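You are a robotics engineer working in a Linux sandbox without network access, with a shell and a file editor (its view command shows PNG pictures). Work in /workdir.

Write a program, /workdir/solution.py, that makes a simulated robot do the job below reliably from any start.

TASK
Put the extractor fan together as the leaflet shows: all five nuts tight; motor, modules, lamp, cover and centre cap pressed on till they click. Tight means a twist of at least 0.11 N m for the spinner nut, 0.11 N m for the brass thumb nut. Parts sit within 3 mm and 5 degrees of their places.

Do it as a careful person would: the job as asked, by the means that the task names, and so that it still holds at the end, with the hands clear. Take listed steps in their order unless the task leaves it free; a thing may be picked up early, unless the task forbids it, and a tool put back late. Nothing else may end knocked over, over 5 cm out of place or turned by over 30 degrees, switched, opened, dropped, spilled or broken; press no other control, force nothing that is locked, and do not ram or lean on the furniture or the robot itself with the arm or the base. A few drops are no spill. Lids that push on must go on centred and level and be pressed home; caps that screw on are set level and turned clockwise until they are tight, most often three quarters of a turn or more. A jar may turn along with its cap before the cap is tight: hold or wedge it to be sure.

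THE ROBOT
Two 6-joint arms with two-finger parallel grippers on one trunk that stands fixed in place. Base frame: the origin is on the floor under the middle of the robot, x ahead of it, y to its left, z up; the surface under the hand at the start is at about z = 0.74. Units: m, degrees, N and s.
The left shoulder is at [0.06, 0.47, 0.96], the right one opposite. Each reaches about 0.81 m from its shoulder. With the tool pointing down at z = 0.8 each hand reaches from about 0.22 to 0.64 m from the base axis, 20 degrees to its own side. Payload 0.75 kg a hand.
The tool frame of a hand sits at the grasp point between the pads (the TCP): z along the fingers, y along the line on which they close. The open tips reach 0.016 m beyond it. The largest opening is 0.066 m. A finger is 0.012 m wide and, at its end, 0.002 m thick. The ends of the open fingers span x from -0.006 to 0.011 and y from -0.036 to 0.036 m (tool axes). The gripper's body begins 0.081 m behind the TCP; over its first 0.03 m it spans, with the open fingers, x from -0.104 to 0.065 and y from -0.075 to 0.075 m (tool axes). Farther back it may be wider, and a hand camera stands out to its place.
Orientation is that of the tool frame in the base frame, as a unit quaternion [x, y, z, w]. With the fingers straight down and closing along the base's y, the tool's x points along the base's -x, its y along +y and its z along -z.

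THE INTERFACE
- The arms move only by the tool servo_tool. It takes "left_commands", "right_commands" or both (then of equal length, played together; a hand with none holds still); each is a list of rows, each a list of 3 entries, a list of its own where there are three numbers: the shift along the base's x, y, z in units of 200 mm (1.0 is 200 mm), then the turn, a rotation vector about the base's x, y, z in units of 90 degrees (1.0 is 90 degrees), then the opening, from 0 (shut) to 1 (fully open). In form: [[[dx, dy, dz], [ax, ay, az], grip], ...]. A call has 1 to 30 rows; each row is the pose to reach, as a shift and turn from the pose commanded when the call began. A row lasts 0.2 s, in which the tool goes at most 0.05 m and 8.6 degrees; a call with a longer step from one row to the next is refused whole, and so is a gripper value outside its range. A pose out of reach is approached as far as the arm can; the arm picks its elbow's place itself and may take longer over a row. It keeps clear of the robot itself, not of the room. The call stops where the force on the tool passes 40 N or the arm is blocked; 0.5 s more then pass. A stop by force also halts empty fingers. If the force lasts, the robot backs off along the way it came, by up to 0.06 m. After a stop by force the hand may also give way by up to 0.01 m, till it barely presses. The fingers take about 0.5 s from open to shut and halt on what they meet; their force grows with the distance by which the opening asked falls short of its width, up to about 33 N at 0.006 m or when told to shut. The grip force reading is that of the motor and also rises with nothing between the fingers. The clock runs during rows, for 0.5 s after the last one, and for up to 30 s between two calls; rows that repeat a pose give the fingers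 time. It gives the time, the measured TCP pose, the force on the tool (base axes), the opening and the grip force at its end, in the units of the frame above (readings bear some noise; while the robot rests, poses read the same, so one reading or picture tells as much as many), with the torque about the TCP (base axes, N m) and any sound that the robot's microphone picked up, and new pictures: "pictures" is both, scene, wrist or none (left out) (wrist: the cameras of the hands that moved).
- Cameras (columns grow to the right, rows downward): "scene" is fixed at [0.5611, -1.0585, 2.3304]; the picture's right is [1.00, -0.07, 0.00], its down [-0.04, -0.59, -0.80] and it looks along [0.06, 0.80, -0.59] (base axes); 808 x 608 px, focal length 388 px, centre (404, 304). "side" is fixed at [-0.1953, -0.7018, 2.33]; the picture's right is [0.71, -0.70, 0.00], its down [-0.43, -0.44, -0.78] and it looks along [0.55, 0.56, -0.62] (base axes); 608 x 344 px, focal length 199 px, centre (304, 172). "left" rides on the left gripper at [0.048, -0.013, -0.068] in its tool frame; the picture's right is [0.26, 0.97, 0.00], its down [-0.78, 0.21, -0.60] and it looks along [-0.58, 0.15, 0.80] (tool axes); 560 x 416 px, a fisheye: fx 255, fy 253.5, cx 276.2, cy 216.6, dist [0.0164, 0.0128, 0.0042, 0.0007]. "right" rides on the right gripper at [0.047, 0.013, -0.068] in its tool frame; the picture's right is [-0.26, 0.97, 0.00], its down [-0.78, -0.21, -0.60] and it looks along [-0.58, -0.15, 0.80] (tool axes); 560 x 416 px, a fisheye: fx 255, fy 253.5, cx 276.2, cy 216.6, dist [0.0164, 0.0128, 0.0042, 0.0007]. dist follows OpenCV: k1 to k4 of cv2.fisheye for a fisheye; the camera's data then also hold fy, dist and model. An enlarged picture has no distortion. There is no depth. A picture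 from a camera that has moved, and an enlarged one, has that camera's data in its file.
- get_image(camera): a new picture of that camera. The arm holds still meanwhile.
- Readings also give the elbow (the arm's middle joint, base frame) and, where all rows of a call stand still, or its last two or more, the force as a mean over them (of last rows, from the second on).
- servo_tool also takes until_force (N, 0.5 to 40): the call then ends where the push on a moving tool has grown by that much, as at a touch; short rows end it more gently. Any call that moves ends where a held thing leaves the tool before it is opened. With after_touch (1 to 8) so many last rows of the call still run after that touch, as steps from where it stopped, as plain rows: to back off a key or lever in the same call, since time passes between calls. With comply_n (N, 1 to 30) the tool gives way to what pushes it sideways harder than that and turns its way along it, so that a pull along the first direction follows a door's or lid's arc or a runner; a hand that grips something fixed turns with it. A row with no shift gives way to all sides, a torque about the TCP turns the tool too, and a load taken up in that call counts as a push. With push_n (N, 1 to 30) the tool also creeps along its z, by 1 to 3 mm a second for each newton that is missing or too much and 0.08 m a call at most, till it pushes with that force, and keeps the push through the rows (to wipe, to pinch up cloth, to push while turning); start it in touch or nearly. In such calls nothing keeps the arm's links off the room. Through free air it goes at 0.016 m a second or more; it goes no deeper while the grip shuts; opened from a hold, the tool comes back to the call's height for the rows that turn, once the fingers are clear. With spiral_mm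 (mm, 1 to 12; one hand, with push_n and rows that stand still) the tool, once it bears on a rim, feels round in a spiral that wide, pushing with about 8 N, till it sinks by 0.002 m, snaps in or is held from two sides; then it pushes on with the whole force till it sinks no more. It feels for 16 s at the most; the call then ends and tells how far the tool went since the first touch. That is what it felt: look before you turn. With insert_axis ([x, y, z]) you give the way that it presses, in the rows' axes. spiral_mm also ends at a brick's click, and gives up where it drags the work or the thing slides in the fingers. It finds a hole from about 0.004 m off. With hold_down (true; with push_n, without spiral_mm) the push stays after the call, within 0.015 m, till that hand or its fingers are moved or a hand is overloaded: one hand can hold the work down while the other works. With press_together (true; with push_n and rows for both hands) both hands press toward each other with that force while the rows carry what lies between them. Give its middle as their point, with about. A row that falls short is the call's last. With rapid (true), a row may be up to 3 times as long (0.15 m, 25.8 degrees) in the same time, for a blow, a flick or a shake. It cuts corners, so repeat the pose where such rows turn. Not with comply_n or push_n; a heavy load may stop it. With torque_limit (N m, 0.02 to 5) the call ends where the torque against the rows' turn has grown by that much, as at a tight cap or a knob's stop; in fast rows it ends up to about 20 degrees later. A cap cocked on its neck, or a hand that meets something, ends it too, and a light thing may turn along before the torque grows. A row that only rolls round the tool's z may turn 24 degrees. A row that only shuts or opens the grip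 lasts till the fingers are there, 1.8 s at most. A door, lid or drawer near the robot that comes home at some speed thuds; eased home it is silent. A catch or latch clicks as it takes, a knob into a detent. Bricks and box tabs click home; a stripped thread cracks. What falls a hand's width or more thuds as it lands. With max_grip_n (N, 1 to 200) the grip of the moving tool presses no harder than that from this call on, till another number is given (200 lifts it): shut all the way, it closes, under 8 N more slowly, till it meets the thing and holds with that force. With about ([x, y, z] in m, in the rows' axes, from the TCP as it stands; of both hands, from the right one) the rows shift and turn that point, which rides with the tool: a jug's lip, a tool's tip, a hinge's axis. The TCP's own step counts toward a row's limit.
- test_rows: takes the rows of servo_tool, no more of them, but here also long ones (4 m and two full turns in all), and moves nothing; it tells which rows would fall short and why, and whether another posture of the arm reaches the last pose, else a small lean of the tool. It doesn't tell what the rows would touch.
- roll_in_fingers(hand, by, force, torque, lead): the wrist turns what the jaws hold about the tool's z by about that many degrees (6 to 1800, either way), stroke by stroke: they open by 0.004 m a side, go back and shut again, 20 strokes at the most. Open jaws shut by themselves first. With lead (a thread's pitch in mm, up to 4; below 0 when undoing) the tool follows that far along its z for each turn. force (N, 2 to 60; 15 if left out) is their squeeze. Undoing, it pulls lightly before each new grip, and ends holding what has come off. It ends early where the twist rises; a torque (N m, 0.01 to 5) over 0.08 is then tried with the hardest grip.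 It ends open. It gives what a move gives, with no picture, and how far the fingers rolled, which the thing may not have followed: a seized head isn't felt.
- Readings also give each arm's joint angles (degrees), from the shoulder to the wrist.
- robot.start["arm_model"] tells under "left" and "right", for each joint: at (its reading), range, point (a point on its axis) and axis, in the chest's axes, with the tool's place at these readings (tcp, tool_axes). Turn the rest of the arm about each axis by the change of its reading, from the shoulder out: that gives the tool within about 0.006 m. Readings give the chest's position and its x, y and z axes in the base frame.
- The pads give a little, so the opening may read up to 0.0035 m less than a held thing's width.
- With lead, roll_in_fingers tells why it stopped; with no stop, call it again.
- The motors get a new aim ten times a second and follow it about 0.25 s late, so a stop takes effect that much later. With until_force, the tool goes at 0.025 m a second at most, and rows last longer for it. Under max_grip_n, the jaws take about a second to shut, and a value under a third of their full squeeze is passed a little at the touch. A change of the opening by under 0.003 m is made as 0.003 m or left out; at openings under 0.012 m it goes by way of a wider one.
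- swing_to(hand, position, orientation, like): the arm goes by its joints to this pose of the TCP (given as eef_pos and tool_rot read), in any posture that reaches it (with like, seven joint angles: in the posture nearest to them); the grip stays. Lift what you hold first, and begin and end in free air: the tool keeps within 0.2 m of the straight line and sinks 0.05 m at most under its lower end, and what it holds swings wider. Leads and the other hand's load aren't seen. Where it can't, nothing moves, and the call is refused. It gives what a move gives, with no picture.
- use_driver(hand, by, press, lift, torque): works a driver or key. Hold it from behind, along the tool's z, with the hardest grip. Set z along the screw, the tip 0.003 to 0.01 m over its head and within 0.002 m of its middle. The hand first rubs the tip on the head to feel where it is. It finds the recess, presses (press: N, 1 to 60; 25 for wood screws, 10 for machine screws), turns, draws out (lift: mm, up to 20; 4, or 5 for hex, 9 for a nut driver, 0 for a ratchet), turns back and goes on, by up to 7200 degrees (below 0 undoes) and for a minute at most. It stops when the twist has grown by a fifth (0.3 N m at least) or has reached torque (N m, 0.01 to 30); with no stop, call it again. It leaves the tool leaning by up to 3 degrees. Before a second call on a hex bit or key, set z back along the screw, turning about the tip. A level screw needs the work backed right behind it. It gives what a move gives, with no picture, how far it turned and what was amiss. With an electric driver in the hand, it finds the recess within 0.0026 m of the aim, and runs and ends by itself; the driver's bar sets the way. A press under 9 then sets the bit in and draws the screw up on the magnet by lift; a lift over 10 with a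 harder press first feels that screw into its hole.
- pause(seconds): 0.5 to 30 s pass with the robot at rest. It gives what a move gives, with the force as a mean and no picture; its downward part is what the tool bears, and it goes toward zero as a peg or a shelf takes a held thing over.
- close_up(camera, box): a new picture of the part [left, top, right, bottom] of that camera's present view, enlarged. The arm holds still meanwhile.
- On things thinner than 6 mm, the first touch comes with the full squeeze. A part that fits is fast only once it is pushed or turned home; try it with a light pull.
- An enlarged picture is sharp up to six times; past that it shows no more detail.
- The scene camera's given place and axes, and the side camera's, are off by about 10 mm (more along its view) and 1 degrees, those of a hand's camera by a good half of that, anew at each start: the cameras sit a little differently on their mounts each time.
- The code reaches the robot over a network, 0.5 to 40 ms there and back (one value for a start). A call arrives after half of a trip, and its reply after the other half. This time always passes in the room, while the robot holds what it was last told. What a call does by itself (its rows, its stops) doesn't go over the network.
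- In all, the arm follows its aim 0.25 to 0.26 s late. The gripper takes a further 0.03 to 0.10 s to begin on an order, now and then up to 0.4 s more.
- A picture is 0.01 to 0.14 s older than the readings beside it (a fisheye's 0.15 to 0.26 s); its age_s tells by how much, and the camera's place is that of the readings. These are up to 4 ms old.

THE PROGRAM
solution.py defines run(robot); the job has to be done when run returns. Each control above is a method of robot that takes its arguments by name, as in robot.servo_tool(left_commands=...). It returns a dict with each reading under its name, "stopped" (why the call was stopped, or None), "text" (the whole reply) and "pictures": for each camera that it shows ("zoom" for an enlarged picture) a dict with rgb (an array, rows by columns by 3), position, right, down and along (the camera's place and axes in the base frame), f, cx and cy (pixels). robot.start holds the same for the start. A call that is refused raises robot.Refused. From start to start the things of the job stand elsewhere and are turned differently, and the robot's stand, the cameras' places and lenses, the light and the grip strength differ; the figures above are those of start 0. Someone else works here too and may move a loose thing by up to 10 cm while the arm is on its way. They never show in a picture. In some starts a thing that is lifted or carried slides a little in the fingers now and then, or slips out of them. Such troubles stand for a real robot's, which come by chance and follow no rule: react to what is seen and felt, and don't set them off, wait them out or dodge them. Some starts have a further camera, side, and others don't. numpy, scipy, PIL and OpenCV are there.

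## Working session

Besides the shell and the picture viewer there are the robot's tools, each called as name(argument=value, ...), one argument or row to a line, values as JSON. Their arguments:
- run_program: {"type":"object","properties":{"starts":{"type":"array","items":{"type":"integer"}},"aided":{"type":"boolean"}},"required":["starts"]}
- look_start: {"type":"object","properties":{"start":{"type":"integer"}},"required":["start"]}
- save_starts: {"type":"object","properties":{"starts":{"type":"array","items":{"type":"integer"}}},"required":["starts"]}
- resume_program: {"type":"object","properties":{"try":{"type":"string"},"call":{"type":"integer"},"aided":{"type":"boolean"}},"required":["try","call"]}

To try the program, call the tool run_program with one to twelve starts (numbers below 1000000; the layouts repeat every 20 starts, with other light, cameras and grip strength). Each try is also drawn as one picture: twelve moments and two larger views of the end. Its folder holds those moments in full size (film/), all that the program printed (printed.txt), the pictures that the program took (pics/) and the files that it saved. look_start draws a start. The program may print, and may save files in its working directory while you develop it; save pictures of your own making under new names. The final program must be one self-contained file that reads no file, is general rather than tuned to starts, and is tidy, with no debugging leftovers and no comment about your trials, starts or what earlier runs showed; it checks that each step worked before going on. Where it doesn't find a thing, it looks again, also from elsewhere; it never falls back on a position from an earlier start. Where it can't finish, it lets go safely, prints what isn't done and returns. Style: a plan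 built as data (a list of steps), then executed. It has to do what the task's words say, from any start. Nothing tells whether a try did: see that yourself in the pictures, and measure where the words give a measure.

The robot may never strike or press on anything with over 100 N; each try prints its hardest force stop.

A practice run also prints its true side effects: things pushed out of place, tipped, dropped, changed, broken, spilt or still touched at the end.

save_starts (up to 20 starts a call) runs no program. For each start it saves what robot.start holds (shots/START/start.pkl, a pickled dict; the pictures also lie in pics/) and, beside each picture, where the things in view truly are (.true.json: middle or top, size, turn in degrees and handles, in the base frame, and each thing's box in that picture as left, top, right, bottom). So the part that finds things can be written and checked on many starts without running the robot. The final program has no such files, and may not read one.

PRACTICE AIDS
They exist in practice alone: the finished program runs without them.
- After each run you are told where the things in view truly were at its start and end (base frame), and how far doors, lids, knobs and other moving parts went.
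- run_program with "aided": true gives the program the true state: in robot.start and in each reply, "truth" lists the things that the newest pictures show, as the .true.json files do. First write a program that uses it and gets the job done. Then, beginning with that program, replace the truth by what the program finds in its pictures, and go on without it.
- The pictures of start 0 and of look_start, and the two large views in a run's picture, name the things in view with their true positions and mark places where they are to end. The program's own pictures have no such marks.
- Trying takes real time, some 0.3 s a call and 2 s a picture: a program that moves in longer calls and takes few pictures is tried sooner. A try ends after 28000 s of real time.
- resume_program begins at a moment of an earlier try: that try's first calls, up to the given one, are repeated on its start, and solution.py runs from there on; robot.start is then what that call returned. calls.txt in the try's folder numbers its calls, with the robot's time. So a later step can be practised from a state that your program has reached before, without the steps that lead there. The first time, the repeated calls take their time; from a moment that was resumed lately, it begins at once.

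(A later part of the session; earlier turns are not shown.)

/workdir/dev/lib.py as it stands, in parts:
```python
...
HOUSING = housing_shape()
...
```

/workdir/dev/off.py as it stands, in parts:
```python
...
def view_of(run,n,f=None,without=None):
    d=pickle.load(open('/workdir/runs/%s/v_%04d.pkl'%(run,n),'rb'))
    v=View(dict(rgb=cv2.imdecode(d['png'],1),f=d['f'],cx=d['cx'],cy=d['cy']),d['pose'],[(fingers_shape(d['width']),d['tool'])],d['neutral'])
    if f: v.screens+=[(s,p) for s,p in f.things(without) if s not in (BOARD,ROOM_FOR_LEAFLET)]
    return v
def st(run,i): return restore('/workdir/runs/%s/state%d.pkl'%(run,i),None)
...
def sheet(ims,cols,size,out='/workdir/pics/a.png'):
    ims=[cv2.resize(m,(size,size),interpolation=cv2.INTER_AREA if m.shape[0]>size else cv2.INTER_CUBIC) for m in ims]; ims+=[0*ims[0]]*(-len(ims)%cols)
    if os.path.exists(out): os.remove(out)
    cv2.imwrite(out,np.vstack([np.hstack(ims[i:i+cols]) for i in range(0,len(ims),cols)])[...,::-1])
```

```bash
cd /workdir; sed -n 300,600p src/s8_*.py; cat src/s9_*.py
```

```text
        let_go(arm, arm.width() + 2)

    def _put_aside(self, arm, fitting):
        """Puts the held part down on a free spot."""
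        part, held = arm.load
        for rest in part.kind.rests:
            _, pose = self._plan_relay(arm, fitting, inverse(held), arm.width(), rest, self.terrain())
            if pose is not None:
                return self._put_down(arm, pose)
        raise Trouble(f"there is no room to put the {part.kind.name} down")

    def _offer(self, arm, fitting):
        """Brings the held part over its seat and measures both there. Returns the seat, turned as the part will go in."""
        for _ in range(4):
            hold = inverse(arm.load[1])
            costs, seats = self._seat_costs(arm, fitting, hold[None], np.array([arm.width()]), self.terrain())
            tools = move(z=fitting.entry + fitting.hover) @ self.housing @ seats @ hold
            costs = costs[:, 0] + effort(arm, tools)
            if fitting.thread:
                costs += 3 * (arm.solve(tools)[:, 5] + STROKE)
            if np.isinf(costs.min()):
                self._put_aside(arm, fitting)
                raise Trouble(f"the {arm.name} hand cannot put the {fitting.kind.name} on as it holds it")
            seat = seats[costs.argmin()]
            self._carry(arm, tools[costs.argmin()])
            if not self.measure_held(arm):
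                self.find_housing(arm)
            elif length((inverse(self.housing @ seat) @ arm.tool() @ arm.load[1])[:2, 3]) < 9:
                break
        else:
            raise Trouble("the housing was not seen under the part")
        held = arm.load[1]
        if fitting.thread and (length(fitting.kind.middle(held)[:2] - [0.7, 0]) > 2.7 or lean(DOWN @ held) > 7 * DEG
                               or not 0.5 < held[2, 3] - FINGERTIP < 8):
            self._put_aside(arm, fitting)
            raise Trouble(f"the {fitting.kind.name} was not straight in the fingers")
        if fitting.thread:
            arm.load = (arm.load[0], move(*fitting.kind.middle(held)) @ DOWN @ turn("z", heading(DOWN @ held))
                        @ move(z=-fitting.kind.waist))
        if fitting.kind.symmetry in (0, IMPELLER.symmetry):
            seat = seat @ turn("z", heading(inverse(self.housing @ seat) @ arm.tool() @ arm.load[1]))
        return seat

    def _height(self, arm, seat):
        """How far the held part is above its seat."""
        return (inverse(self.housing @ seat) @ arm.tool() @ arm.load[1])[2, 3]

    def _insert(self, arm, fitting, seat):
        """Lowers the held part into what takes it, feeling for the way in if it stops at the entry."""
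        held = arm.load[1]
        goal = self.housing @ seat @ inverse(held)
        glide(arm, move(z=fitting.entry + 11) @ goal, 5.0)
        force = arm.touch_force()
        settle(arm, move(z=fitting.entry + 0.5) @ goal, held, 0.7, 2.5)
        descend(arm, move(z=fitting.entry - 8) @ goal if fitting.entry > 12 else goal, held, force, 2.0)
        if self._height(arm, seat) > fitting.inside():
            arm.feel_round(8, 3)
        if fitting.entry > 12 and self._height(arm, seat) < fitting.inside():
            descend(arm, goal, held, force, 7.0)

    def _press(self, arm):
        """Presses harder and harder until there is a click; tells whether there was."""
        clicks = self.link.clicks
        for _ in range(16):
            if self.link.clicks > clicks or arm.push() > HARDEST_PRESS:
                break
            arm.bear_down(3.0)
        return self.link.clicks > clicks

    def _press_with_tips(self, arm, part):
        """Presses a part that sits in its place with the fingertips; tells whether it clicked."""
        kind = part.kind
        arm.grip = float(np.clip(kind.widths[0] - 8, 6, 24))
        top = kind.shape.skin[length(kind.shape.skin[:, :2]) > arm.grip / 2, 2].max()
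        tip = move(3, 0, FINGERTIP)
        poses = self.housing @ part.seat @ move(z=top) @ turn("z", around(4 if kind.symmetry else 12)) @ DOWN @ inverse(tip)
        costs = effort(arm, poses)
        if np.isinf(costs.min()):
            raise Trouble(f"the {arm.name} hand cannot press the {kind.name}")
        goal, clicks = poses[costs.argmin()], self.link.clicks
        travel(arm, move(z=30) @ goal, self.terrain())
        glide(arm, move(z=12) @ goal, 5.0)
        descend(arm, goal, tip, arm.touch_force(), 3.0)
        self._press(arm)
        glide(arm, move(z=50) @ arm.tool())
        return self.link.clicks > clicks

    def _regrip(self, arm, fitting, height, inset):
        """Opens the fingers around a nut on its thread, winds the hand back, and grips it inset from the roll axis."""
        def goal():
            pose = self.housing @ fitting.seat @ move(z=height + fitting.kind.tips + 3) @ DOWN
            return pose @ turn("z", heading(inverse(pose) @ arm.tool())) @ inverse(PAD @ move(inset))

        width = fitting.kind.widths[0]
        if arm.width() < width + 3:
            arm.relax()
            arm.set_grip(width + GAP_TO_LET_GO, rest=0)
        centre(arm, goal(), 3.0)
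        arm.roll(-STROKE)
        self.measure_housing(self.look(arm, goal()[:3, 3], 75, without=HOUSING))
        centre(arm, goal(), 1.3)
        arm.set_grip(width - 8, rest=1)
        if not grips(arm, width):
            raise Trouble(f"the {fitting.kind.name} was not there to be gripped again")

    @staticmethod
    def _twist(arm, angle, step, torque):
        """Turns the hand to an angle while it bears down, which keeps the housing from turning along; gives the stop."""
        arm.relax(push=11)
        try:
            arm.roll(angle, step, torque)
        except Trouble as trouble:
            for stop in (TORQUE_MET, SLIPPED):
                if stop in str(trouble):
                    return stop
            raise
        return None

    def _screw(self, arm, fitting, part, height):
        """Turns the nut between the fingers down from a height, stroke by stroke and then tight, and lets it go."""
        thread, snug = fitting.thread, height < 1
        for stroke in range(1, int(height / thread.pitch) + 12):
            if not arm.load:
                self._regrip(arm, fitting, height, 3.0 if snug else 1.5)
            if snug:
                stop = self._twist(arm, arm.aim[5] + 48 * DEG, 8 * DEG, thread.torque)
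                if stop is TORQUE_MET:
                    return let_go(arm, fitting.kind.widths[0] + 2)
                snug = stop is SLIPPED
            else:
                snug = self._twist(arm, STROKE, None, 0.08) is not None
                height = max(height - thread.pitch * STROKE / np.pi, 0)
            if arm.load and self._height(arm, fitting.seat) > fitting.inside():
                if snug or stroke > 2:
                    raise Trouble(f"the {fitting.kind.name} did not take the thread")
                arm.roll(-STROKE)
                height = thread.span
                continue
            arm.load, part.seat = None, fitting.seat
        raise Trouble(f"the {fitting.kind.name} did not get tight")

    def _put_on(self, arm, fitting, part):
        """Puts the held part on and lets it go; tells whether it clicked home or got tight."""
        seat, clicks = self._offer(arm, fitting), self.link.clicks
        self._insert(arm, fitting, seat)
        if fitting.thread:
            if self._height(arm, seat) < 1.5:
                self._put_aside(arm, fitting)
                part.pose = part.kind.flipped(part.pose)
                raise Trouble(f"the {fitting.kind.name} slid over the thread, so it is the wrong way up")
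            self.housing = move(*0.7 * (arm.tool() @ arm.load[1] - self.housing @ seat)[:2, 3]) @ self.housing
            self._screw(arm, fitting, part, fitting.thread.span)
            return True
        clicked = fitting.clicks and (self.link.clicks > clicks or self._press(arm))
        if not clicked and self._height(arm, seat) > (fitting.inside() if fitting.clicks else 3.5):
            raise Trouble(f"the {fitting.kind.name} did not go in")
        part.seat = seat
        let_go(arm, fitting.kind.widths[0] if fitting.kind is not TIMER else 0)
        return clicked

    def _see_seated(self, fitting, part, arm):
        """How high a part that was let go at its seat sits above it; None if it is not there or askew."""
        for bearing in (None, 30, -30):
            if bearing is not None:
                arm = self.use(min(self.arms, key=lambda arm: min(reach_costs(arm, (self.housing @ part.seat)[:3, 3]), 99)))
                arm.grip = WIDEST
                self.find_housing(arm)
                go_to_view(arm, self.terrain(), part.kind.middle(self.housing @ part.seat), 140 + part.kind.radius, bearing, 22)
            elif arm is None:
                continue
            pose = self.measure_seated(arm, part, fitting.entry)
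            if pose is not None and length((pose - part.seat)[:2, 3]) < 2.8 and lean(pose) < 8 * DEG:
                return arm, pose[2, 3] - part.seat[2, 3]
        return arm, None

    def fit_part(self, fitting):
        """Carries out a fitting and makes sure that it worked, trying again in whatever way is called for."""
        part = self._work_costs(self.housing[None], [other for other in self.to_do if other.kind is fitting.kind])[1]
        for attempt in range(8):
            try:
                if self._try_fitting(fitting, part, attempt):
                    self.to_do.remove(fitting)
                    part.done = True
                    return
            except Trouble as trouble:
                print(f"{fitting.kind.name}: {trouble}; trying again")
                self._recover(fitting)
        raise Trouble(f"the {fitting.kind.name} could not be fitted")

    def _try_fitting(self, fitting, part, attempt):
        arm, fast = None, False
        if part.seat is None:
            if attempt % 3 == 2 and self.holder(part):
                self._put_aside(self.holder(part), fitting)
            if not self.holder(part) and self._work_costs(self.housing[None], [fitting])[0][0] > 4:
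                self.bring_housing(1)
            arm = self.holder(part) or self._take(part, fitting)
            fast = self._put_on(arm, fitting, part)
            if fast and fitting.clicks:
                return True
        for _ in range(3):
            arm, height = self._see_seated(fitting, part, arm)
            if height is None or not (fitting.clicks or fitting.thread) and height > 2.5:
                part.pose, part.lost, part.seat = self.housing @ part.seat, True, None
                raise Trouble(f"the {fitting.kind.name} is not in its place")
            if height < 2.0 and fast or not (fitting.clicks or fitting.thread):
                return True
            if fitting.clicks:
                if self._press_with_tips(arm, part):
                    return True
            else:
                poses = self.housing @ part.seat @ move(z=max(height, 0) + part.kind.tips + 3) @ MOTOR.spins @ DOWN @ inverse(PAD)
                goal = poses[np.abs(arm.solve(poses)[:, 5] + STROKE - 15 * DEG).argmin()]
                travel(arm, goal @ move(z=-STANDOFF), self.terrain())
                approach(arm, goal, part.kind.widths[0])
                self._screw(arm, fitting, part, max(height, 0))
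            fast = True
        raise Trouble(f"the {fitting.kind.name} does not go all the way home")

    def _recover(self, fitting):
        """Gets the hands free after a trouble; a part that has left the fingers is looked for at its seat or below."""
        for arm in self.arms:
            if arm.load and arm.width() < 0.5 * min(filter(None, arm.load[0].kind.widths)):
                part, held = arm.load
                arm.load, part.pose = None, arm.tool() @ held
                if length((part.pose - self.housing @ fitting.seat)[:2, 3]) < 12:
                    part.seat = fitting.seat @ turn("z", heading(inverse(self.housing) @ part.pose))
                else:
                    part.lost = True
            if arm.tool()[2, 3] > TABLE + 170:
                continue
            try:
                if arm.load:
                    glide(arm, move(z=30) @ arm.tool())
                else:
                    let_go(arm, arm.width() + 2)
            except Trouble as trouble:
                print(f"while getting clear: {trouble}")

    def clear_hands(self):
        """Puts down what is still held and takes both hands away."""
        for arm in self.arms:
            if arm.load:
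                self._put_aside(self.use(arm), next(fitting for fitting in self.to_do if fitting.kind is arm.load[0].kind))
        for arm in self.arms:
            park(arm, self.high_terrain())


# --------------------------------------------------------------------------------------- plan

FITTINGS = [
    ("press the motor in", Fitting(MOTOR, move(DUCT_X, 0, 6), 13.7, clicks=True)),
    ("put the impeller on", Fitting(IMPELLER, move(DUCT_X, 0, 37), 32)),
    ("tighten the spinner nut", Fitting(SPINNER, move(DUCT_X, 0, 61), 8, thread=Thread(1.0, 5.4, 0.18))),
    ("press the lamp in", Fitting(LAMP, move(SOCKET_X, -58, PLATE_TOP), 7.3, clicks=True)),
    ("press the humidity sensor in", Fitting(SENSOR, move(SOCKET_X, -8, PLATE_TOP), 7.7, clicks=True)),
    ("press the timer in", Fitting(TIMER, move(SOCKET_X, 42, PLATE_TOP), 7.7, clicks=True)),
    ("press the cover on", Fitting(COVER, move(SOCKET_X, 20, PLATE_TOP), 7.7, clicks=True, hover=38)),
    ("put the grille on", Fitting(GRILLE, move(DUCT_X, 0, 64.5), 13)),
    *((f"tighten thumb nut {number}", Fitting(NUT, move(x, y, 69), 10, thread=Thread(0.8, 4.4, 0.2)))
      for number, (x, y) in enumerate(STUDS, 1)),
    ("press the centre cap on", Fitting(CAP, move(DUCT_X, 0, 82.6), 5.4, clicks=True)),
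]

PLAN = [
    ("calibrate the left arm", Fitter.calibrate, (0,)),
    ("find the leaflet", Fitter.find_leaflet, ()),
    ("find the left board", Fitter.find_board, (0,)),
    ("calibrate the right arm", Fitter.calibrate, (1,)),
    ("find the right board", Fitter.find_board, (1,)),
    ("find the parts", Fitter.find_parts, ()),
    ("bring the housing within reach", Fitter.bring_housing, ()),
    *((name, Fitter.fit_part, (fitting,)) for name, fitting in FITTINGS),
]


def carry_out(fitter, plan):
    """Does the steps in their order, a step that fails once more, and stops at one that fails again."""
    for index, (name, action, arguments) in enumerate(plan):
        for _ in range(2):
            try:
                action(fitter, *arguments)
                print(f"done: {name}")
                break
            except Trouble as trouble:
                print(f"{name}: {trouble}")
        else:
            print("not done: " + "; ".join(name for name, _, _ in plan[index:]))
            break
    try:
        fitter.clear_hands()
    except Trouble as trouble:
        print(f"the hands are not clear: {trouble}")


def run(robot):
    carry_out(Fitter(robot, [fitting for _, fitting in FITTINGS]), PLAN)
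```

```bash
cd /workdir; cat dev/h.py; echo ------; cat dev/r.py; echo -----; cat dev/off.py; echo -----; cat dev/mock.py; echo ----; cat dev/d10.py; ls runs | tail -30; ls /tmp/off | head -50
```

```text
# ---- dev harness
import pickle, time, sys, io, traceback
np.set_printoptions(precision=1, suppress=True, linewidth=220)
RESUME=globals().get('RESUME')
G=dict(link=None,t0=time.time(),ov=0)
LOG=open('log.txt','w',buffering=1); _print=print
def log(*a): _print('%4d %4.0f'%(G['link'].count,G['link'].readings['clock']) if G['link'] and hasattr(G['link'],'count') else '',*a,file=LOG)
def print(*a):
    log('##',*a)
    if not str(a[0]).startswith('done'):
        _print(*a); G['tr']=G.get('tr',0)+1
        if G['tr']>GL.get('PATIENCE',5): raise Abort
class Abort(Exception): pass
def overlay(view,items,tag):
    im=view.rgb.copy()
    for shape,pose in items:
        for p in view.edges(shape,pose)[1]: cv2.circle(im,tuple(int(c) for c in np.rint(p*16)),14,(255,0,255),-1,cv2.LINE_AA,4)
    cv2.imwrite('ov_%04d_%s.jpg'%(G['link'].count,tag),im[...,::-1])
def wrap(owner,name,after=None,before=None):
    f=getattr(owner,name) if not isinstance(owner,dict) else owner[name]
    def g(*a,**k):
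        c=before(*a,**k) if before else None
        r=f(*a,**k)
        if after: after(r,c,*a,**k)
        return r
    if isinstance(owner,dict): owner[name]=g
    else: setattr(owner,name,g)
def pv(p): return '%s L%.0f h%.0f'%(p[:3,3],lean(p)/DEG,heading(p)/DEG)
def _call(r,c,s,name,**k):
    s.count=getattr(s,'count',0)+1; G['link']=s
    if r.get('heard') or r.get('stopped'): log('   >',name,r.get('heard') or '',r.get('stopped') or '')
    if 'spiral_mm' in k: log('   spiral',[l for l in r['text'].split('\n') if not l.startswith(('left_','right_','chest','clock','left joints','right joints','stops so'))])
wrap(Link,'call',_call)
def _look(v,c,arm,*a):
    G['view']=v; pickle.dump(dict(f=v.focal,cx=v.centre[0]+.5,cy=v.centre[1]+.5,pose=v.pose,tool=arm.tool(),width=round(arm.width()),neutral=v.neutral,png=cv2.imencode('.png',v.rgb)[1]),open('v_%04d.pkl'%G['link'].count,'wb'))
wrap(Arm,'look',_look)
GL=globals()
def _rh(m,c,view,shape,pose,*a):
    d=to_vector(inverse(pose)@m.pose); log('  housing %.2f'%m.score,d[:3],d[3:]/DEG); G['hm']=(shape,m.pose)
wrap(GL,'refind_housing',_rh)
wrap(GL,'search_housing',lambda m,c,*a:log('  search housing %.2f'%m.score,pv(m.pose)))
wrap(GL,'search_flat',lambda m,c,*a:log('  flat %.2f'%m.score,pv(m.pose)))
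wrap(GL,'sight_fingers',lambda m,c,*a:log('  fingers',m and '%.2f'%m.score))
wrap(GL,'calibrate',lambda r,c,arm,f,h,*a:len(h)>5 and log('  cal',pv(r[0]),r[1]))
wrap(GL,'examine',lambda m,c,*a:G.update(ex=m))
wrap(GL,'rate',lambda m,c,*a:G.setdefault('rates',[]).append(m))
def _assign(sc,c,s,*a): log('  scores',' '.join('%s %.2f'%(p.kind.name[:5],v) for p,v in sc.items()))
wrap(Bench,'_assign',_assign)
def _fp(r,c,s):
    for p in c: log('  part',p.kind.name,'LOST' if p.lost else pv(p.pose))
wrap(Bench,'find_parts',_fp,lambda s:[p for p in s.parts if p.lost])
def _ml(r,c,s,arm,p):
    m=G['ex']; o=[x.score for x in G['rates'] if x.pose[:3,2]@m.pose[:3,2]<.5]
    log('  loose',p.kind.name,'%.2f (other way %.2f)'%(m.score,max(o,default=0)),pv(m.pose),'moved',p.kind.middle(m.pose)-p.kind.middle(c)); overlay(G['view'],[(p.kind.shape,m.pose)],'loose')
wrap(Bench,'measure_loose',_ml,lambda s,arm,p:(G.update(rates=[]),p.pose)[1])
def _mh(r,c,s,arm):
    p,h=arm.load; v=G['view']; d=to_vector(h@inverse(c)); v.screens.pop(); m=fit([v],p.kind.shape,arm.tool()@h,.3)
    log('  held %.2f'%m.score,h[:3,3],'L%.1f'%(lean(DOWN@h)/DEG),'slid',p.kind.middle(h)-p.kind.middle(c),d[3:]/DEG,'w %.1f'%arm.width()); overlay(v,[(p.kind.shape,arm.tool()@h),G['hm']],'held')
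wrap(Bench,'measure_held',_mh,lambda s,arm:arm.load[1])
def _ms(r,c,s,arm,p,reach):
    m=max(G['rates'],key=lambda m:m.score); log('  seated %.2f'%m.score,pv(inverse(s.housing@p.seat)@m.pose)); overlay(G['view'],[(p.kind.shape,m.pose)],'seated')
wrap(Bench,'measure_seated',_ms,lambda *a:G.update(rates=[]))
wrap(Fitter,'_plan_hold',lambda h,c,s,p,f,n:log('  hold',h.arm.name,'pitch %.0f lean %.0f'%(lean(DOWN@inverse(p.pose)@h.tool)/DEG,lean(DOWN@h.tool)/DEG),'w',h.width,'relay '+pv(h.relay) if h.relay is not None else '','%.1fs'%(time.time()-c)),lambda *a:time.time())
wrap(Fitter,'_drag',lambda r,c,s,arm,hold,w,way:log('  dragged',arm.name,pv(way[0]),'->',pv(way[-1]),'got',pv(s.housing),'hold',hold[:3,3],'pitch %.0f'%(lean(DOWN@hold)/DEG)))
wrap(GL,'grab',lambda r,c,arm,goal,w:log('  grab miss',miss(arm,goal,PAD)[:3],'w %.1f'%arm.width()))
wrap(GL,'settle',lambda r,c,arm,goal,tip,*a:log('   settle',r,miss(arm,goal,tip)[:3],'F',arm.push(),'n',G['link'].count-c),lambda *a:G['link'].count)
wrap(GL,'descend',lambda r,c,arm,goal,tip,f,s:log('   descend',miss(arm,goal,tip)[:3],'F %.1f/%.1f'%(arm.push(),f),'n',G['link'].count-c),lambda *a:G['link'].count)
wrap(Fitter,'_insert',lambda r,c,s,arm,f,seat:log('  inserted',pv(inverse(s.housing@seat)@arm.tool()@arm.load[1])))
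wrap(Fitter,'_press',lambda r,c,s,arm:log('  press',r,'F',arm.push(),'moved',arm.tool()[:3,3]-c),lambda s,arm:arm.tool()[:3,3])
def _roll(r,c,arm,angle,step=None,torque=None):
    if torque: f=G['fitting']; log('   roll',r,'%.0f'%(arm.joints()[5]/DEG),(inverse(G['fitter'].housing@f.seat)@arm.tool()@move(z=FINGERTIP+f.kind.tips))[:3,3],'F',arm.push(),'M',arm.reading('moment')[2],'w %.1f'%arm.width())
wrap(Fitter,'_twist',lambda r,c,arm,*a:_roll(r,c,arm,*a)); Fitter._twist=staticmethod(Fitter._twist)
wrap(GL,'centre',lambda r,c,arm,goal,t:G['link'].count>c[0] and log('   centre',c[1],'->',miss(arm,goal,PAD)[:3],'n',G['link'].count-c[0]),lambda arm,goal,t:(G['link'].count,miss(arm,goal,PAD)[:3]))
NAMED={id(v):k for k,v in GL.items() if isinstance(v,(Kind,Shape))}; NAMED.update({id(f):i for i,(n,f) in enumerate(FITTINGS)})
class Pk(pickle.Pickler):
    def persistent_id(s,o): return NAMED.get(id(o)) if isinstance(o,(Kind,Shape,Fitting)) else None
class Up(pickle.Unpickler):
    def persistent_load(s,i): return FITTINGS[i][1] if isinstance(i,int) else GL[i]
def state_of(f):
    idx=f.parts.index
    return dict(f={k:v for k,v in f.__dict__.items() if k not in('link','arms','parts')},parts=[p.__dict__ for p in f.parts],arms=[{**a.__dict__,'link':None,'load':a.load and (idx(a.load[0]),a.load[1])} for a in f.arms],link={k:v for k,v in f.link.__dict__.items() if k!='robot'}|{'readings':{k:v for k,v in f.link.readings.items() if k!='pictures'}})
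def restore(path,robot):
    D=Up(open(path,'rb')).load(); f=Fitter.__new__(Fitter); f.__dict__.update(D['f']); f.link=Link.__new__(Link); f.link.__dict__.update(D['link']); f.link.robot=robot; f.parts=[Part(**p) for p in D['parts']]; f.arms=[]
    for d in D['arms']:
        a=Arm.__new__(Arm); a.__dict__.update(d); a.link=f.link; a.load=a.load and (f.parts[a.load[0]],a.load[1]); f.arms.append(a)
    G['link']=f.link; G['fitter']=f; return f
def stepper(i,name,action):
    def go(f,*a):
        G['fitter']=f; G['fitting']=a[0] if a else None
        if G.get('step')!=i: Pk(open('state%d.pkl'%i,'wb')).dump(state_of(f))
        G['step']=i; log('== %d %s (real %.0f s, cpu %.0f)'%(i,name,time.time()-G['t0'],time.process_time())); getattr(f,action.__name__)(*a)
    return go
PLAN=[(n,stepper(i,n,a),x) for i,(n,a,x) in enumerate(PLAN)]
def run(robot):
    try:
        if RESUME: carry_out(restore('/workdir/runs/%s/state%d.pkl'%RESUME[:2],robot),PLAN[RESUME[1]:RESUME[2]])
        else: carry_out(Fitter(robot,[f for _,f in FITTINGS]),PLAN[:GL.get('LAST')])
    except Abort: log('ABORT'); _print('ABORT')
    except Exception: log(traceback.format_exc()); raise
    log('END real %.0f'%(time.time()-G['t0'])); _print('END',G['link'].readings['clock'])
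def _det(r,c,s,name,**k):
    if 'out of reach' in r.get('text',''): log('   TEXT',[l for l in r['text'].split('\n') if 'reach' in l or 'joint' in l])
    if GL.get('DETAIL') and G.get('fitting') and getattr(G['fitting'],'thread',None):
        f=G['fitting']
        for arm in G['fitter'].arms:
            P=inverse(G['fitter'].housing@f.seat); T=move(z=FINGERTIP+f.kind.tips); p=(P@arm.tool()@T)[:3,3]
            if length(p)<40: log('      .',name[:5],p,'aim',(P@arm.tool(arm.aim-arm.sag)@T)[:3,3],'L%.1f'%(lean(DOWN@arm.tool())/DEG),'roll %.0f'%(arm.joints()[5]/DEG),'w %.1f'%arm.width(),'F',np.array(arm.reading('wrist_force')),'M %.2f'%arm.reading('moment')[2],'sag',arm.sag/DEG)
wrap(Link,'call',_det)
------


PATIENCE=7
-----
"""offline helpers: load state and views of a run"""
import os,sys,pickle,glob
os.makedirs('/tmp/off',exist_ok=True); os.chdir('/tmp/off')
exec(open('/workdir/dev/lib.py').read()); _rate,_examine=rate,examine
exec(open('/workdir/dev/h.py').read())
print=_print; rate,examine=_rate,_examine
def view_of(run,n,f=None,without=None):
    d=pickle.load(open('/workdir/runs/%s/v_%04d.pkl'%(run,n),'rb'))
    v=View(dict(rgb=cv2.imdecode(d['png'],1),f=d['f'],cx=d['cx'],cy=d['cy']),d['pose'],[(fingers_shape(d['width']),d['tool'])],d['neutral'])
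    if f: v.screens+=[(s,p) for s,p in f.things(without) if s not in (BOARD,ROOM_FOR_LEAFLET)]
    return v
def st(run,i): return restore('/workdir/runs/%s/state%d.pkl'%(run,i),None)
def draw(v,items):
    im=v.rgb.copy()
    for shape,pose in items:
        for p in v.edges(shape,pose)[1]: cv2.circle(im,tuple(int(c) for c in np.rint(p*16)),10,(255,0,255),-1,cv2.LINE_AA,4)
    return im
def crop(v,im,point,r):
    c=v.project(np.array([point]))[0]; h=r*v.scale(np.array(point)); return cv2.getRectSubPix(im,(int(2*h),int(2*h)),tuple(float(x) for x in c))
def sheet(ims,cols,size,out='/workdir/pics/a.png'):
    ims=[cv2.resize(m,(size,size),interpolation=cv2.INTER_AREA if m.shape[0]>size else cv2.INTER_CUBIC) for m in ims]; ims+=[0*ims[0]]*(-len(ims)%cols)
    if os.path.exists(out): os.remove(out)
    cv2.imwrite(out,np.vstack([np.hstack(ims[i:i+cols]) for i in range(0,len(ims),cols)])[...,::-1])
-----
"""Kinematic mock: checks the planning only."""
import lib,json,glob,sys,time,pickle,traceback
from lib import *
np.set_printoptions(precision=0,suppress=True,linewidth=200)
NAMES={'fan motor':MOTOR,'impeller':IMPELLER,'spinner nut':SPINNER,'pilot lamp':LAMP,'humidity sensor':SENSOR,'timer module':TIMER,'terminal cover':COVER,'fan grille':GRILLE,'brass thumb nut':NUT,'brass centre cap':CAP}
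START=pickle.load(open('/workdir/shots/0/start.pkl','rb'))
LEAF={0:(725,50,-6),1:(755,-17,-15),2:(696,172,-1),4:(733,172,16),6:(738,-7,6),9:(789,-65,-1),10:(743,-97,-3),11:(741,-26,-3),14:(730,-68,2),15:(739,-62,-5),16:(684,99,-2),18:(751,152,6)}
class Robot:
    start=START
    class Refused(Exception): pass
OUT=[]; ROWS=[0]
def _send(s,aims,rest,**k):
    q=np.array(aims)-Arm.SAG
    if (np.minimum(q-JOINT_LOW,JOINT_HIGH-q)<-3*DEG).any(): OUT.append('LIMIT%s'%(q[np.minimum(q-JOINT_LOW,JOINT_HIGH-q).min(1).argmin()]/DEG))
    if len(q)>1 and np.abs(np.diff(q,axis=0)).max()>40*DEG: OUT.append('JUMP')
    s.aim=aims[-1]; s.q=s.aim-s.sag-s.trend*s.PLAY; ROWS[0]+=len(aims)+rest+2.5
Arm._send=_send; _j=Arm.joints; Arm.joints=lambda s:s.q if hasattr(s,'q') else _j(s); Arm.reset_aim=lambda s:None
Arm.width=lambda s:max(s.grip,getattr(s,'w',0)); Arm.push=lambda s:0
def grab(arm,goal,width): glide(arm,goal); arm.grip=0; arm.w=width-1.5
_lg=lib.let_go
def let_go(arm,w): _lg(arm,w); arm.w=0
lib.grab=grab; lib.let_go=let_go; lib.descend=lambda arm,goal,*a:glide(arm,goal)
class M(Fitter):
    def look(s,*a,**k): return None
    def _measure_housing(s,*a): return True
    def find_housing(s,arm): go_to_view(s.use(arm),s.high_terrain(),s.housing[:3,3]+[0,0,30],240,0,25)
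    def measure_loose(s,arm,p): p.pose=tidied(p.kind,p.pose)
    def measure_held(s,arm): return True
    def _insert(s,arm,f,seat): glide(arm,move(z=4*bool(f.thread))@s.housing@seat@inverse(arm.load[1])); OUT.append('%s:%s%s r%.0f'%(f.kind.name[:5],arm.name[0],'' if lean(DOWN@arm.tool())<.05 else '/%.0f'%(lean(DOWN@arm.tool())/DEG),length((arm.tool()-arm.shoulder)[:2,3])))
    def _press(s,arm): return True
    def _screw(s,arm,f,p,h): p.seat=f.seat; lib.let_go(arm,20)
    def _see_seated(s,f,p,arm): return arm,0
    def _put_down(s,arm,pose): len(OUT)<40 or {}[0]; OUT.append('[relay %s %s L%.0f>%.0f %s]'%(arm.load[0].kind.name[:5],arm.name[0],lean(arm.load[0].pose)/DEG,lean(pose)/DEG,pose[:2,3])); Fitter._put_down(s,arm,pose)
    def _drag(s,arm,hold,w,way): OUT.append('[drag %s %s %.0f>%.0f]'%(arm.name[0],(way[-1]@move(DUCT_X))[:2,3],heading(way[0])/DEG,heading(way[-1])/DEG)); Fitter._drag(s,arm,hold,w,way)
def layout(n,rng):
    T={}
    for f in glob.glob('/workdir/shots/%d/pics/*.true.json'%(n%20)):
        d=json.load(open(f))
        for t in d if isinstance(d,list) else d['things']: T[(t['name'],tuple(t['centre']))]=t
    f=M(Robot(),[x for _,x in FITTINGS]); P=lambda t:move(t['centre'][0]*1000,t['centre'][1]*1000,TABLE)@turn('z',t['yaw']*DEG)
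    for t in T.values():
        if 'housing' in t['name']: f.housing=P(t)@turn('z',rng.uniform(0,7)*(n>=20))
        if 'board' in t['name']: f.boards[int(t['centre'][1]<0)]=P(t)
    if 0 not in f.boards: f.boards[0]=move(430,f.housing[1,3]+340,TABLE)
    x,y,h=LEAF.get(n%20,(735,f.housing[1,3],0)); f.leaflet=(LEAFLET,move(x,y,TABLE)@turn('z',h*DEG)); G=f.terrain()
    L=[t for t in T.values() if t['name'] in NAMES]
    if len(L)<13: L.append(dict(name='brass thumb nut',centre=[.3,-.2,.755],yaw=0))
    for t in L:
        k=NAMES[t['name']]; p=next(p for p in f.parts if p.kind is k and p.lost); c=np.array(t['centre'])*1000; tilt=t.get('tilt',0)*DEG
        if n>=20 and not tilt and rng.random()<.15 and G.level_spots(c[None],k.radius+3)[0]: tilt=rng.choice(k.rests)
        A=np.concatenate(resting_poses(k,c,G)); e=np.abs(lean(A)-tilt)+rng.random(len(A))*.01+(np.abs(k.middle(A)[:,2]-c[2])*.003)
        if tilt<1 and k.symmetry: e+=.05*np.abs(wrapped(heading(A)-t['yaw']*DEG,2*np.pi/k.symmetry))
        p.pose=A[e.argmin()]; p.lost=False
    return f
def say(t):
    if not t.startswith('done'): OUT.append('!!'+t)
    if sum(o.startswith('!!') for o in OUT)>2: raise KeyError
if __name__=='__main__':
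  for n in map(int,sys.argv[1:]):
    OUT.clear(); ROWS[0]=0; t0=time.time(); f=layout(n,np.random.default_rng(n)); lib.print=say
    try: carry_out(f,PLAN[6:])
    except KeyError: OUT.append('FAILED')
    except Exception: OUT.append(traceback.format_exc())
    print(n,'%.0fs sim %.0f'%(time.time()-t0,ROWS[0]*.2),' '.join(OUT),flush=True)
----
import sys,re
RUN=sys.argv[1]
exec(open('/workdir/dev/off.py').read())
L=open('/workdir/runs/%s/log.txt'%RUN).read(); seg=L[L.index('== 5'):L.index('done: find the parts')]
ns=[int(l.split()[0]) for l in seg.split('\n') if 'scores' in l]
f=st(RUN,5); ground=f.terrain(); cands=[]
for count,n in enumerate(ns):
    v=view_of(RUN,n,f); ax=v.pose[:3,:3]@unit([*((v.size/2-v.centre)/v.focal),1]); point=v.pose[:3,3]+ax*(755-v.pose[2,3])/ax[2]
    zone=((max(f.front()-10,point[0]-230),point[0]+230),(point[1]-230,point[1]+230))
    cands+=[(n,k.name,m.score,m.pose) for k,m in spot(v,list({p.kind for p in f.parts}),ground,zone,[])]
pickle.dump(cands,open('/tmp/off/c_%s.pkl'%RUN,'wb'))
046_start0
046_start1
047_start0
048_start0
049_start10
049_start11
049_start14
049_start2
050_start11
051_start11
052_start20
052_start22
052_start24
052_start28
052_start30
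052_start31
052_start34
052_start35
053_start21
053_start23
053_start25
053_start26
053_start27
053_start29
053_start32
053_start33
053_start36
053_start37
053_start38
053_start39
c_052_start20.pkl
c_052_start22.pkl
c_052_start24.pkl
c_052_start28.pkl
c_052_start30.pkl
c_052_start31.pkl
c_052_start34.pkl
c_052_start35.pkl
c_053_start21.pkl
c_053_start23.pkl
c_053_start25.pkl
c_053_start26.pkl
c_053_start27.pkl
c_053_start29.pkl
c_053_start32.pkl
c_053_start33.pkl
c_053_start36.pkl
c_053_start37.pkl
log.txt
```

```bash
cd /workdir; grep -n "##" runs/053_start27/log.txt | cut -c1-200; echo; grep -n "##" runs/053_start23/log.txt | grep -v done | cut -c1-200
```

```text
13:  22   38 ## done: calibrate the left arm
16:  24   45 ## done: find the leaflet
19:  26   49 ## done: find the left board
33:  46   85 ## done: calibrate the right arm
36:  48   89 ## done: find the right board
63:  73  164 ## done: find the parts
70:  87  199 ## done: bring the housing within reach
89: 123  250 ## done: press the motor in
104: 153  288 ## done: put the impeller on
149: 264  445 ## done: tighten the spinner nut
163: 290  481 ## done: press the lamp in
177: 317  512 ## done: press the humidity sensor in
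191: 343  551 ## done: press the timer in
205: 367  583 ## done: press the cover on
220: 394  619 ## done: put the grille on
271: 506  784 ## done: tighten thumb nut 1
279: 515  799 ## thumb nut: the left hand stopped: stopped in row 8 (left hand): the held thing left the tool; the commanded pose is now the measured one; trying again
290: 536  835 ## thumb nut: the thumb nut was not straight in the fingers; trying again
330: 635  989 ## thumb nut: the thumb nut was not there to be gripped again; trying again
340: 660 1025 ## thumb nut: the housing is not where it was; trying again
351: 681 1060 ## done: tighten thumb nut 2
392: 775 1211 ## done: tighten thumb nut 3
433: 875 1373 ## done: tighten thumb nut 4
452: 910 1423 ## done: press the centre cap on

252: 469  711 ## thumb nut: the thumb nut was not there to be gripped again; trying again
```

```bash
cd /workdir; sed -n 270,352p runs/053_start27/log.txt | cut -c1-190; echo; sed -n 222,275p runs/053_start23/log.txt | cut -c1-190
```

```text
 506  784   seated 0.58 [0.8 0.1 0.9] L0 h-0
 506  784 ## done: tighten thumb nut 1
 506  784 == 16 tighten thumb nut 2 (real 1518 s, cpu 94)
 506  784   hold left pitch 0 lean 9 w 20.0  0.1s
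 508  788   loose thumb nut 0.55 (other way 0.31) [431.  355.  749.2] L0 h0 moved [-1.2 -0.1  1.8]
 508  788   hold left pitch 0 lean 0 w 20.0  0.1s
 512  794    settle True [ 0.1 -0.7 -0.5] F 4.4 n 3
 513  795   grab miss [-0.2 -0.8 -0.4] w 18.8
 514  798    > servo_tool  stopped in row 8 (left hand): the held thing left the tool; the commanded pose is now the measured one
 515  799 ## thumb nut: the left hand stopped: stopped in row 8 (left hand): the held thing left the tool; the commanded pose is now the measured one; trying again
 519  805   scores thumb 0.72
 519  805   part thumb nut [448.  311.2 747.8] L0 h0
 519  805   hold left pitch 0 lean 0 w 20.0  0.1s
 521  808   loose thumb nut 0.56 (other way 0.31) [448.1 311.2 749.1] L0 h0 moved [0.1 0.  1.3]
 521  808   hold left pitch 0 lean 0 w 20.0  0.1s
 525  813    settle True [ 0.5  0.4 -1. ] F 5.0 n 3
 526  814   grab miss [ 0.5  0.4 -0.9] w 18.4
 528  821   housing 0.42 [0.4 0.4 0.1] [-0.   0.   0.8]
 528  821   held 0.64 [ 0.6  0.  25. ] L0.4 slid [-0.2  0.1  4.1] [ 0.2  0.4 -0. ] w 18.2
 534  832    descend [-0.6  0.   0.5] F 10.5/8.7 n 4
 536  835 ## thumb nut: the thumb nut was not straight in the fingers; trying again
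 538  838   hold left pitch 0 lean 0 w 20.0  0.1s
 540  840   loose thumb nut 0.58 (other way 0.32) [429.8 160.1 740.4] L0 h65 moved [-0.6  0.2  0.1]
 540  840   hold left pitch 0 lean 0 w 20.0  0.1s
 543  845    settle True [ 0.9 -0.2 -0.1] F 4.3 n 2
 544  846   grab miss [ 1.1 -0.3  0.2] w 18.6
 546  852   housing 0.43 [ 0.3 -0.1 -0.1] [ 0.  -0.  -0.2]
 546  852   held 0.59 [-0.4  0.2 20.5] L0.1 slid [-0.3  0.2  0.6] [-0.1 -0.   0. ] w 18.6
 549  856    settle True [ 0.5 -0.3 -1.9] F 3.5 n 2
 558  865    descend [-0.9 -0.6 -4.4] F 12.5/10.9 n 9
 558  865   inserted [ 0.3 -1.1  4.4] L0 h-0
 560  869    roll None 159 [-0.8  0.3  4.2] F 4.9 M 0.02 w 18.2
 563  872    centre [-1.8 -0.1 -1.4] -> [-1.4  0.2 -0.4] n 1
 565  876   housing 0.40 [4.5 5.6 0. ] [-0.  -0.   4.8]
 568  884    roll None 159 [-1.4 -1.7  2.8] F 3.1 M 0.0 w 18.2
 572  889   housing 0.41 [ 4.6  6.  -0. ] [-0.   0.   5.4]
 574  892    centre [-1.3  0.5 -0.2] -> [-0.5  0.2 -0.2] n 2
 577  900    roll None 159 [-4.5 -3.   2.1] F 6.9 M 0.08 w 18.4
 580  902    centre [ 1.  -4.  -0.4] -> [-0.7 -2.  -0.6] n 1
 582  906   housing 0.40 [-1.6 -1.1 -0. ] [ 0.  -0.   1.5]
 584  909    centre [ 0.8  1.3 -0.5] -> [-0.  -1.   1.1] n 2
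 587  915    roll None 159 [-4.3 -0.2  0. ] F 4.5 M -0.03 w 18.2
 590  918    centre [-1.6 -3.6  1.4] -> [-0.9 -1.9  1.4] n 1
 592  921   housing 0.39 [-6.1 -6.2 -0. ] [-0.   0.  -1.9]
 593  923    centre [0.4 1.3 1.2] -> [-0.4 -0.1  1.3] n 1
 596  932    roll None 159 [-4.7  1.  -1.3] F 3.9 M -0.01 w 18.2
 599  934    centre [-2.7 -4.   1.7] -> [-1.6 -2.2  1.5] n 1
 601  938   housing 0.40 [-2.6 -1.1 -0. ] [-0.  -0.   1.9]
 603  941    centre [-4.4  5.3  1.4] -> [-0.8  0.5  1.3] n 2
 606  947    roll None 159 [-4.2 -2.8 -1.9] F 8.1 M 0.05 w 18.4
 609  950    centre [ 0.7 -3.5  1.9] -> [-0.3 -2.6  1.4] n 1
 611  953   housing 0.38 [-5.6 -6.4 -0. ] [ 0.   0.  -2.4]
 614  963    > servo_tool  stopped in row 14 (left hand): the torque grew by the amount asked; the commanded pose is now the measured one
 615  964    roll the torque grew 125 [-4.2  0.6 -3.1] F 0.1 M -0.01 w 18.4
 622  970    centre [-4.2 -4.5  3. ] -> [ 0.8  0.2 -1.5] n 5
 624  973   housing 0.38 [-2.9 -3.   0. ] [0.  0.  0.5]
 626  976    centre [ 2.6  4.1 -1.6] -> [-0.5  0.3 -1. ] n 2
 629  982    roll None -112 [ 0.4 -4.8  0.6] F 4.7 M 0.08 w 15.6
 632  985    centre [ 5.5  1.4 -0.7] -> [ 2.8  0.8 -0.5] n 1
 634  986   housing 0.40 [-6.1 -3.9 -0. ] [-0.   0.   0.4]
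 635  989 ## thumb nut: the thumb nut was not there to be gripped again; trying again
 639  998   housing 0.57 [-10.6  -9.   -0.2] [ 0.   0.1 -2.2]
 641 1001   housing 0.47 [0.4 1.1 0.2] [-0.  -0.1  0.5]
 641 1001   seated 0.59 [-0.1  1.2  0.4] L0 h0
 646 1012    settle True [ 0.7 -0.5  0.3] F 3.8 n 3
 648 1013   housing 0.39 [-0.  -1.1  0. ] [-0.   0.  -0.3]
 653 1019    centre [-0.7  1.8  2.6] -> [-0.  -0.5 -1.3] n 5
 656 1022    > servo_tool  stopped in row 3 (left hand): the torque grew by the amount asked; the commanded pose is now the measured one
 657 1022    roll the torque grew -155 [-3.4 -1.6  1.6] F -4.3 M 0.0 w 18.4
 660 1025   housing 0.39 [-0.  -2.2  0. ] [ 0.  0. -1.]
 660 1025 ## thumb nut: the housing is not where it was; trying again
 664 1035   housing 0.58 [-0.3 -1.1 -0.1] [ 0.   0.1 -0.5]
 666 1038   housing 0.47 [0.7 0.4 0.1] [-0.  -0.1  0.4]
 666 1038   seated 0.57 [-0.   1.2  0.7] L0 h0
 671 1048    settle True [-0.7  0.3 -0.7] F 3.5 n 3
 672 1049    centre [-1.1  3.2 -0.7] -> [-1.   2.4 -0.4] n 1
 674 1050   housing 0.41 [3.6 5.8 0. ] [-0.   0.   3.6]
 677 1057    > servo_tool  stopped in row 6 (left hand): the torque grew by the amount asked; the commanded pose is now the measured one
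 678 1057    roll the torque grew -118 [-5.8  1.9 -0.4] F -2.2 M -0.01 w 18.4
 681 1060   housing 0.40 [-4.5 -6.7 -0.1] [-0.  -0.  -4.8]
 681 1060   seated 0.58 [-1.2  0.3 -0.4] L1 h-0
 681 1060 ## done: tighten thumb nut 2
 681 1060 == 17 tighten thumb nut 3 (real 2033 s, cpu 121)

 379  583   loose thumb nut 0.63 (other way 0.35) [326.  451.3 749.6] L0 h-0 moved [-0.  -0.6 -0.3]
 379  583   hold left pitch 0 lean 0 w 20.0  0.1s
 384  589    settle True [ 1.2 -0.2 -0.5] F 7.0 n 4
 385  590   grab miss [ 0.8 -0.2 -0.5] w 18.6
 387  595   housing 0.53 [0.7 1.6 0.1] [-0.1  0.   0.4]
 387  595   held 0.68 [-0.1 -0.2 20.6] L1.0 slid [-0.3 -0.1  0.2] [1.  0.2 0. ] w 18.6
 392  601    settle True [ 0.5  0.3 -0.5] F 3.2 n 4
 398  606    descend [ 0.2 -0.9 -4.5] F 11.8/9.5 n 6
 398  606   inserted [0.9 0.2 4.5] L0 h-0
 400  611    roll None 160 [-1.2  0.4  3.8] F 5.9 M -0.04 w 18.1
 404  617   housing 0.56 [-6.4  9.1 -0. ] [ 0.  -0.   6.5]
 407  620    centre [-1.3 -0.8  0. ] -> [-0.1  0.2 -0.3] n 3
 410  627    roll None 160 [-2.2  0.9  2.8] F 7.3 M -0.01 w 18.1
 414  633   housing 0.59 [-0.2 -1.   0. ] [-0.   0.  -1.1]
 417  639    roll None 160 [-3.2 -0.1  1.7] F 5.6 M 0.05 w 18.1
 421  644   housing 0.57 [-1.5  1.2  0. ] [-0.   0.   0.5]
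 422  645    centre [ 0.5 -1.7  0.8] -> [-0.3 -0.7  0.9] n 1
 425  651    roll None 160 [-2.5 -0.1  0.4] F 6.3 M 0.02 w 18.1
 429  656   housing 0.55 [ 0.2 -1.1  0. ] [ 0.   0.  -0.9]
 432  662    roll None 160 [-2.7 -0.7 -1.1] F 7.1 M 0.01 w 18.1
 436  668   housing 0.60 [ 0.7 -3.  -0. ] [ 0.  -0.  -1.7]
 439  674    roll None 160 [-2.8 -0.7 -2. ] F 5.3 M 0.03 w 18.1
 443  678    centre [-0.5 -1.9  2.1] -> [ 0.1 -0.9 -0.9] n 2
 445  681   housing 0.59 [-3.   2.7  0. ] [0.  0.  1.6]
 450  687    centre [ 1.4 -0.4 -2.7] -> [-0.   0.7 -2.8] n 5
 453  693    > servo_tool  stopped in row 15 (left hand): the torque grew by the amount asked; the commanded pose is now the measured one
 454  694    roll the torque grew 115 [-3.5  3.2  2.4] F -4.6 M 0.02 w 11.9
 461  701    centre [-6.  -4.5 -2.5] -> [-1.   1.1 -2.4] n 5
 463  704   housing 0.17 [-1.8  0.1 -0.1] [ 0.  -0.  -9.5]
 468  710    centre [ 4.1  2.9 -1.7] -> [-0.1 -0.4 -0.6] n 5
 469  711 ## thumb nut: the thumb nut was not there to be gripped again; trying again
 473  719   housing 0.62 [30.3 -1.5  0.1] [-0.1  0.1 -5.5]
 475  721   housing 0.52 [-0.9 -0.4 -0. ] [0. 0. 0.]
 475  721   seated 0.71 [-0.2 -0.  -1.2] L0 h-0
 479  730    settle True [-0.2  0.8 -0.9] F 4.0 n 2
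 480  731    centre [-0.3  3.8 -0.9] -> [ 0.3  1.4 -0.7] n 1
 482  731   housing 0.55 [-2.5  5.7 -0.1] [ 0.  -0.1  3.5]
 485  736    > servo_tool  stopped in row 4 (left hand): the torque grew by the amount asked; the commanded pose is now the measured one
 486  737    roll the torque grew -140 [-4.9  0.8  0.2] F -1.8 M 0.03 w 18.1
 489  740   housing 0.53 [ 3.4 -5.   0. ] [-0.   0.  -3.2]
 489  740   seated 0.70 [-1.  -0.2 -0. ] L1 h0
 489  740 ## done: tighten thumb nut 1
 489  740 == 16 tighten thumb nut 2 (real 1396 s, cpu 82)
 489  740   hold left pitch 0 lean 0 w 20.0  0.1s
 491  744   loose thumb nut 0.62 (other way 0.34) [530.7 215.8 749.7] L0 h0 moved [-0.8  0.5  1.8]
 491  744   hold left pitch 0 lean 0 w 20.0  0.1s
 494  748    settle False [ 1.7 -1.   0.8] F 4.3 n 2
 495  750   grab miss [ 0.5 -0.3  1.1] w 18.9
 497  752   housing 0.56 [ 0.2 -0.4  0.2] [ 0.1  0.1 -0.4]
 497  752   held 0.62 [ 2.5  0.1 19.4] L0.9 slid [0.9 0.1 0.5] [-0.5  0.7 -0. ] w 18.9
 507  762    settle False [ 1.6 -0.4  0.4] F 3.6 n 9
 512  767    descend [-1.3 -0.  -4.4] F 11.4/9.5 n 5
 512  767   inserted [ 1.4 -0.   4.3] L0 h-0
 514  772    roll None 159 [-4.3 -3.9  2.7] F 4.1 M 0.09 w 18.9
```

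```bash
cd /workdir; cat > /tmp/a.py <<'E'
exec(open('/workdir/dev/off.py').read())
R='053_start27'; f=st(R,16); ims=[]
for n in (546,565,592,634):
    v=view_of(R,n,f,HOUSING); ims.append(v.rgb)
import glob
im=cv2.imread(glob.glob('/workdir/runs/%s/ov_0546*'%R)[0])[...,::-1]; ims.append(im)
im=cv2.imread(glob.glob('/workdir/runs/%s/ov_0528*'%R)[0])[...,::-1]; ims.append(im)
sheet(ims,3,520)
E
python3 /tmp/a.py
```

```text
(no output)
```

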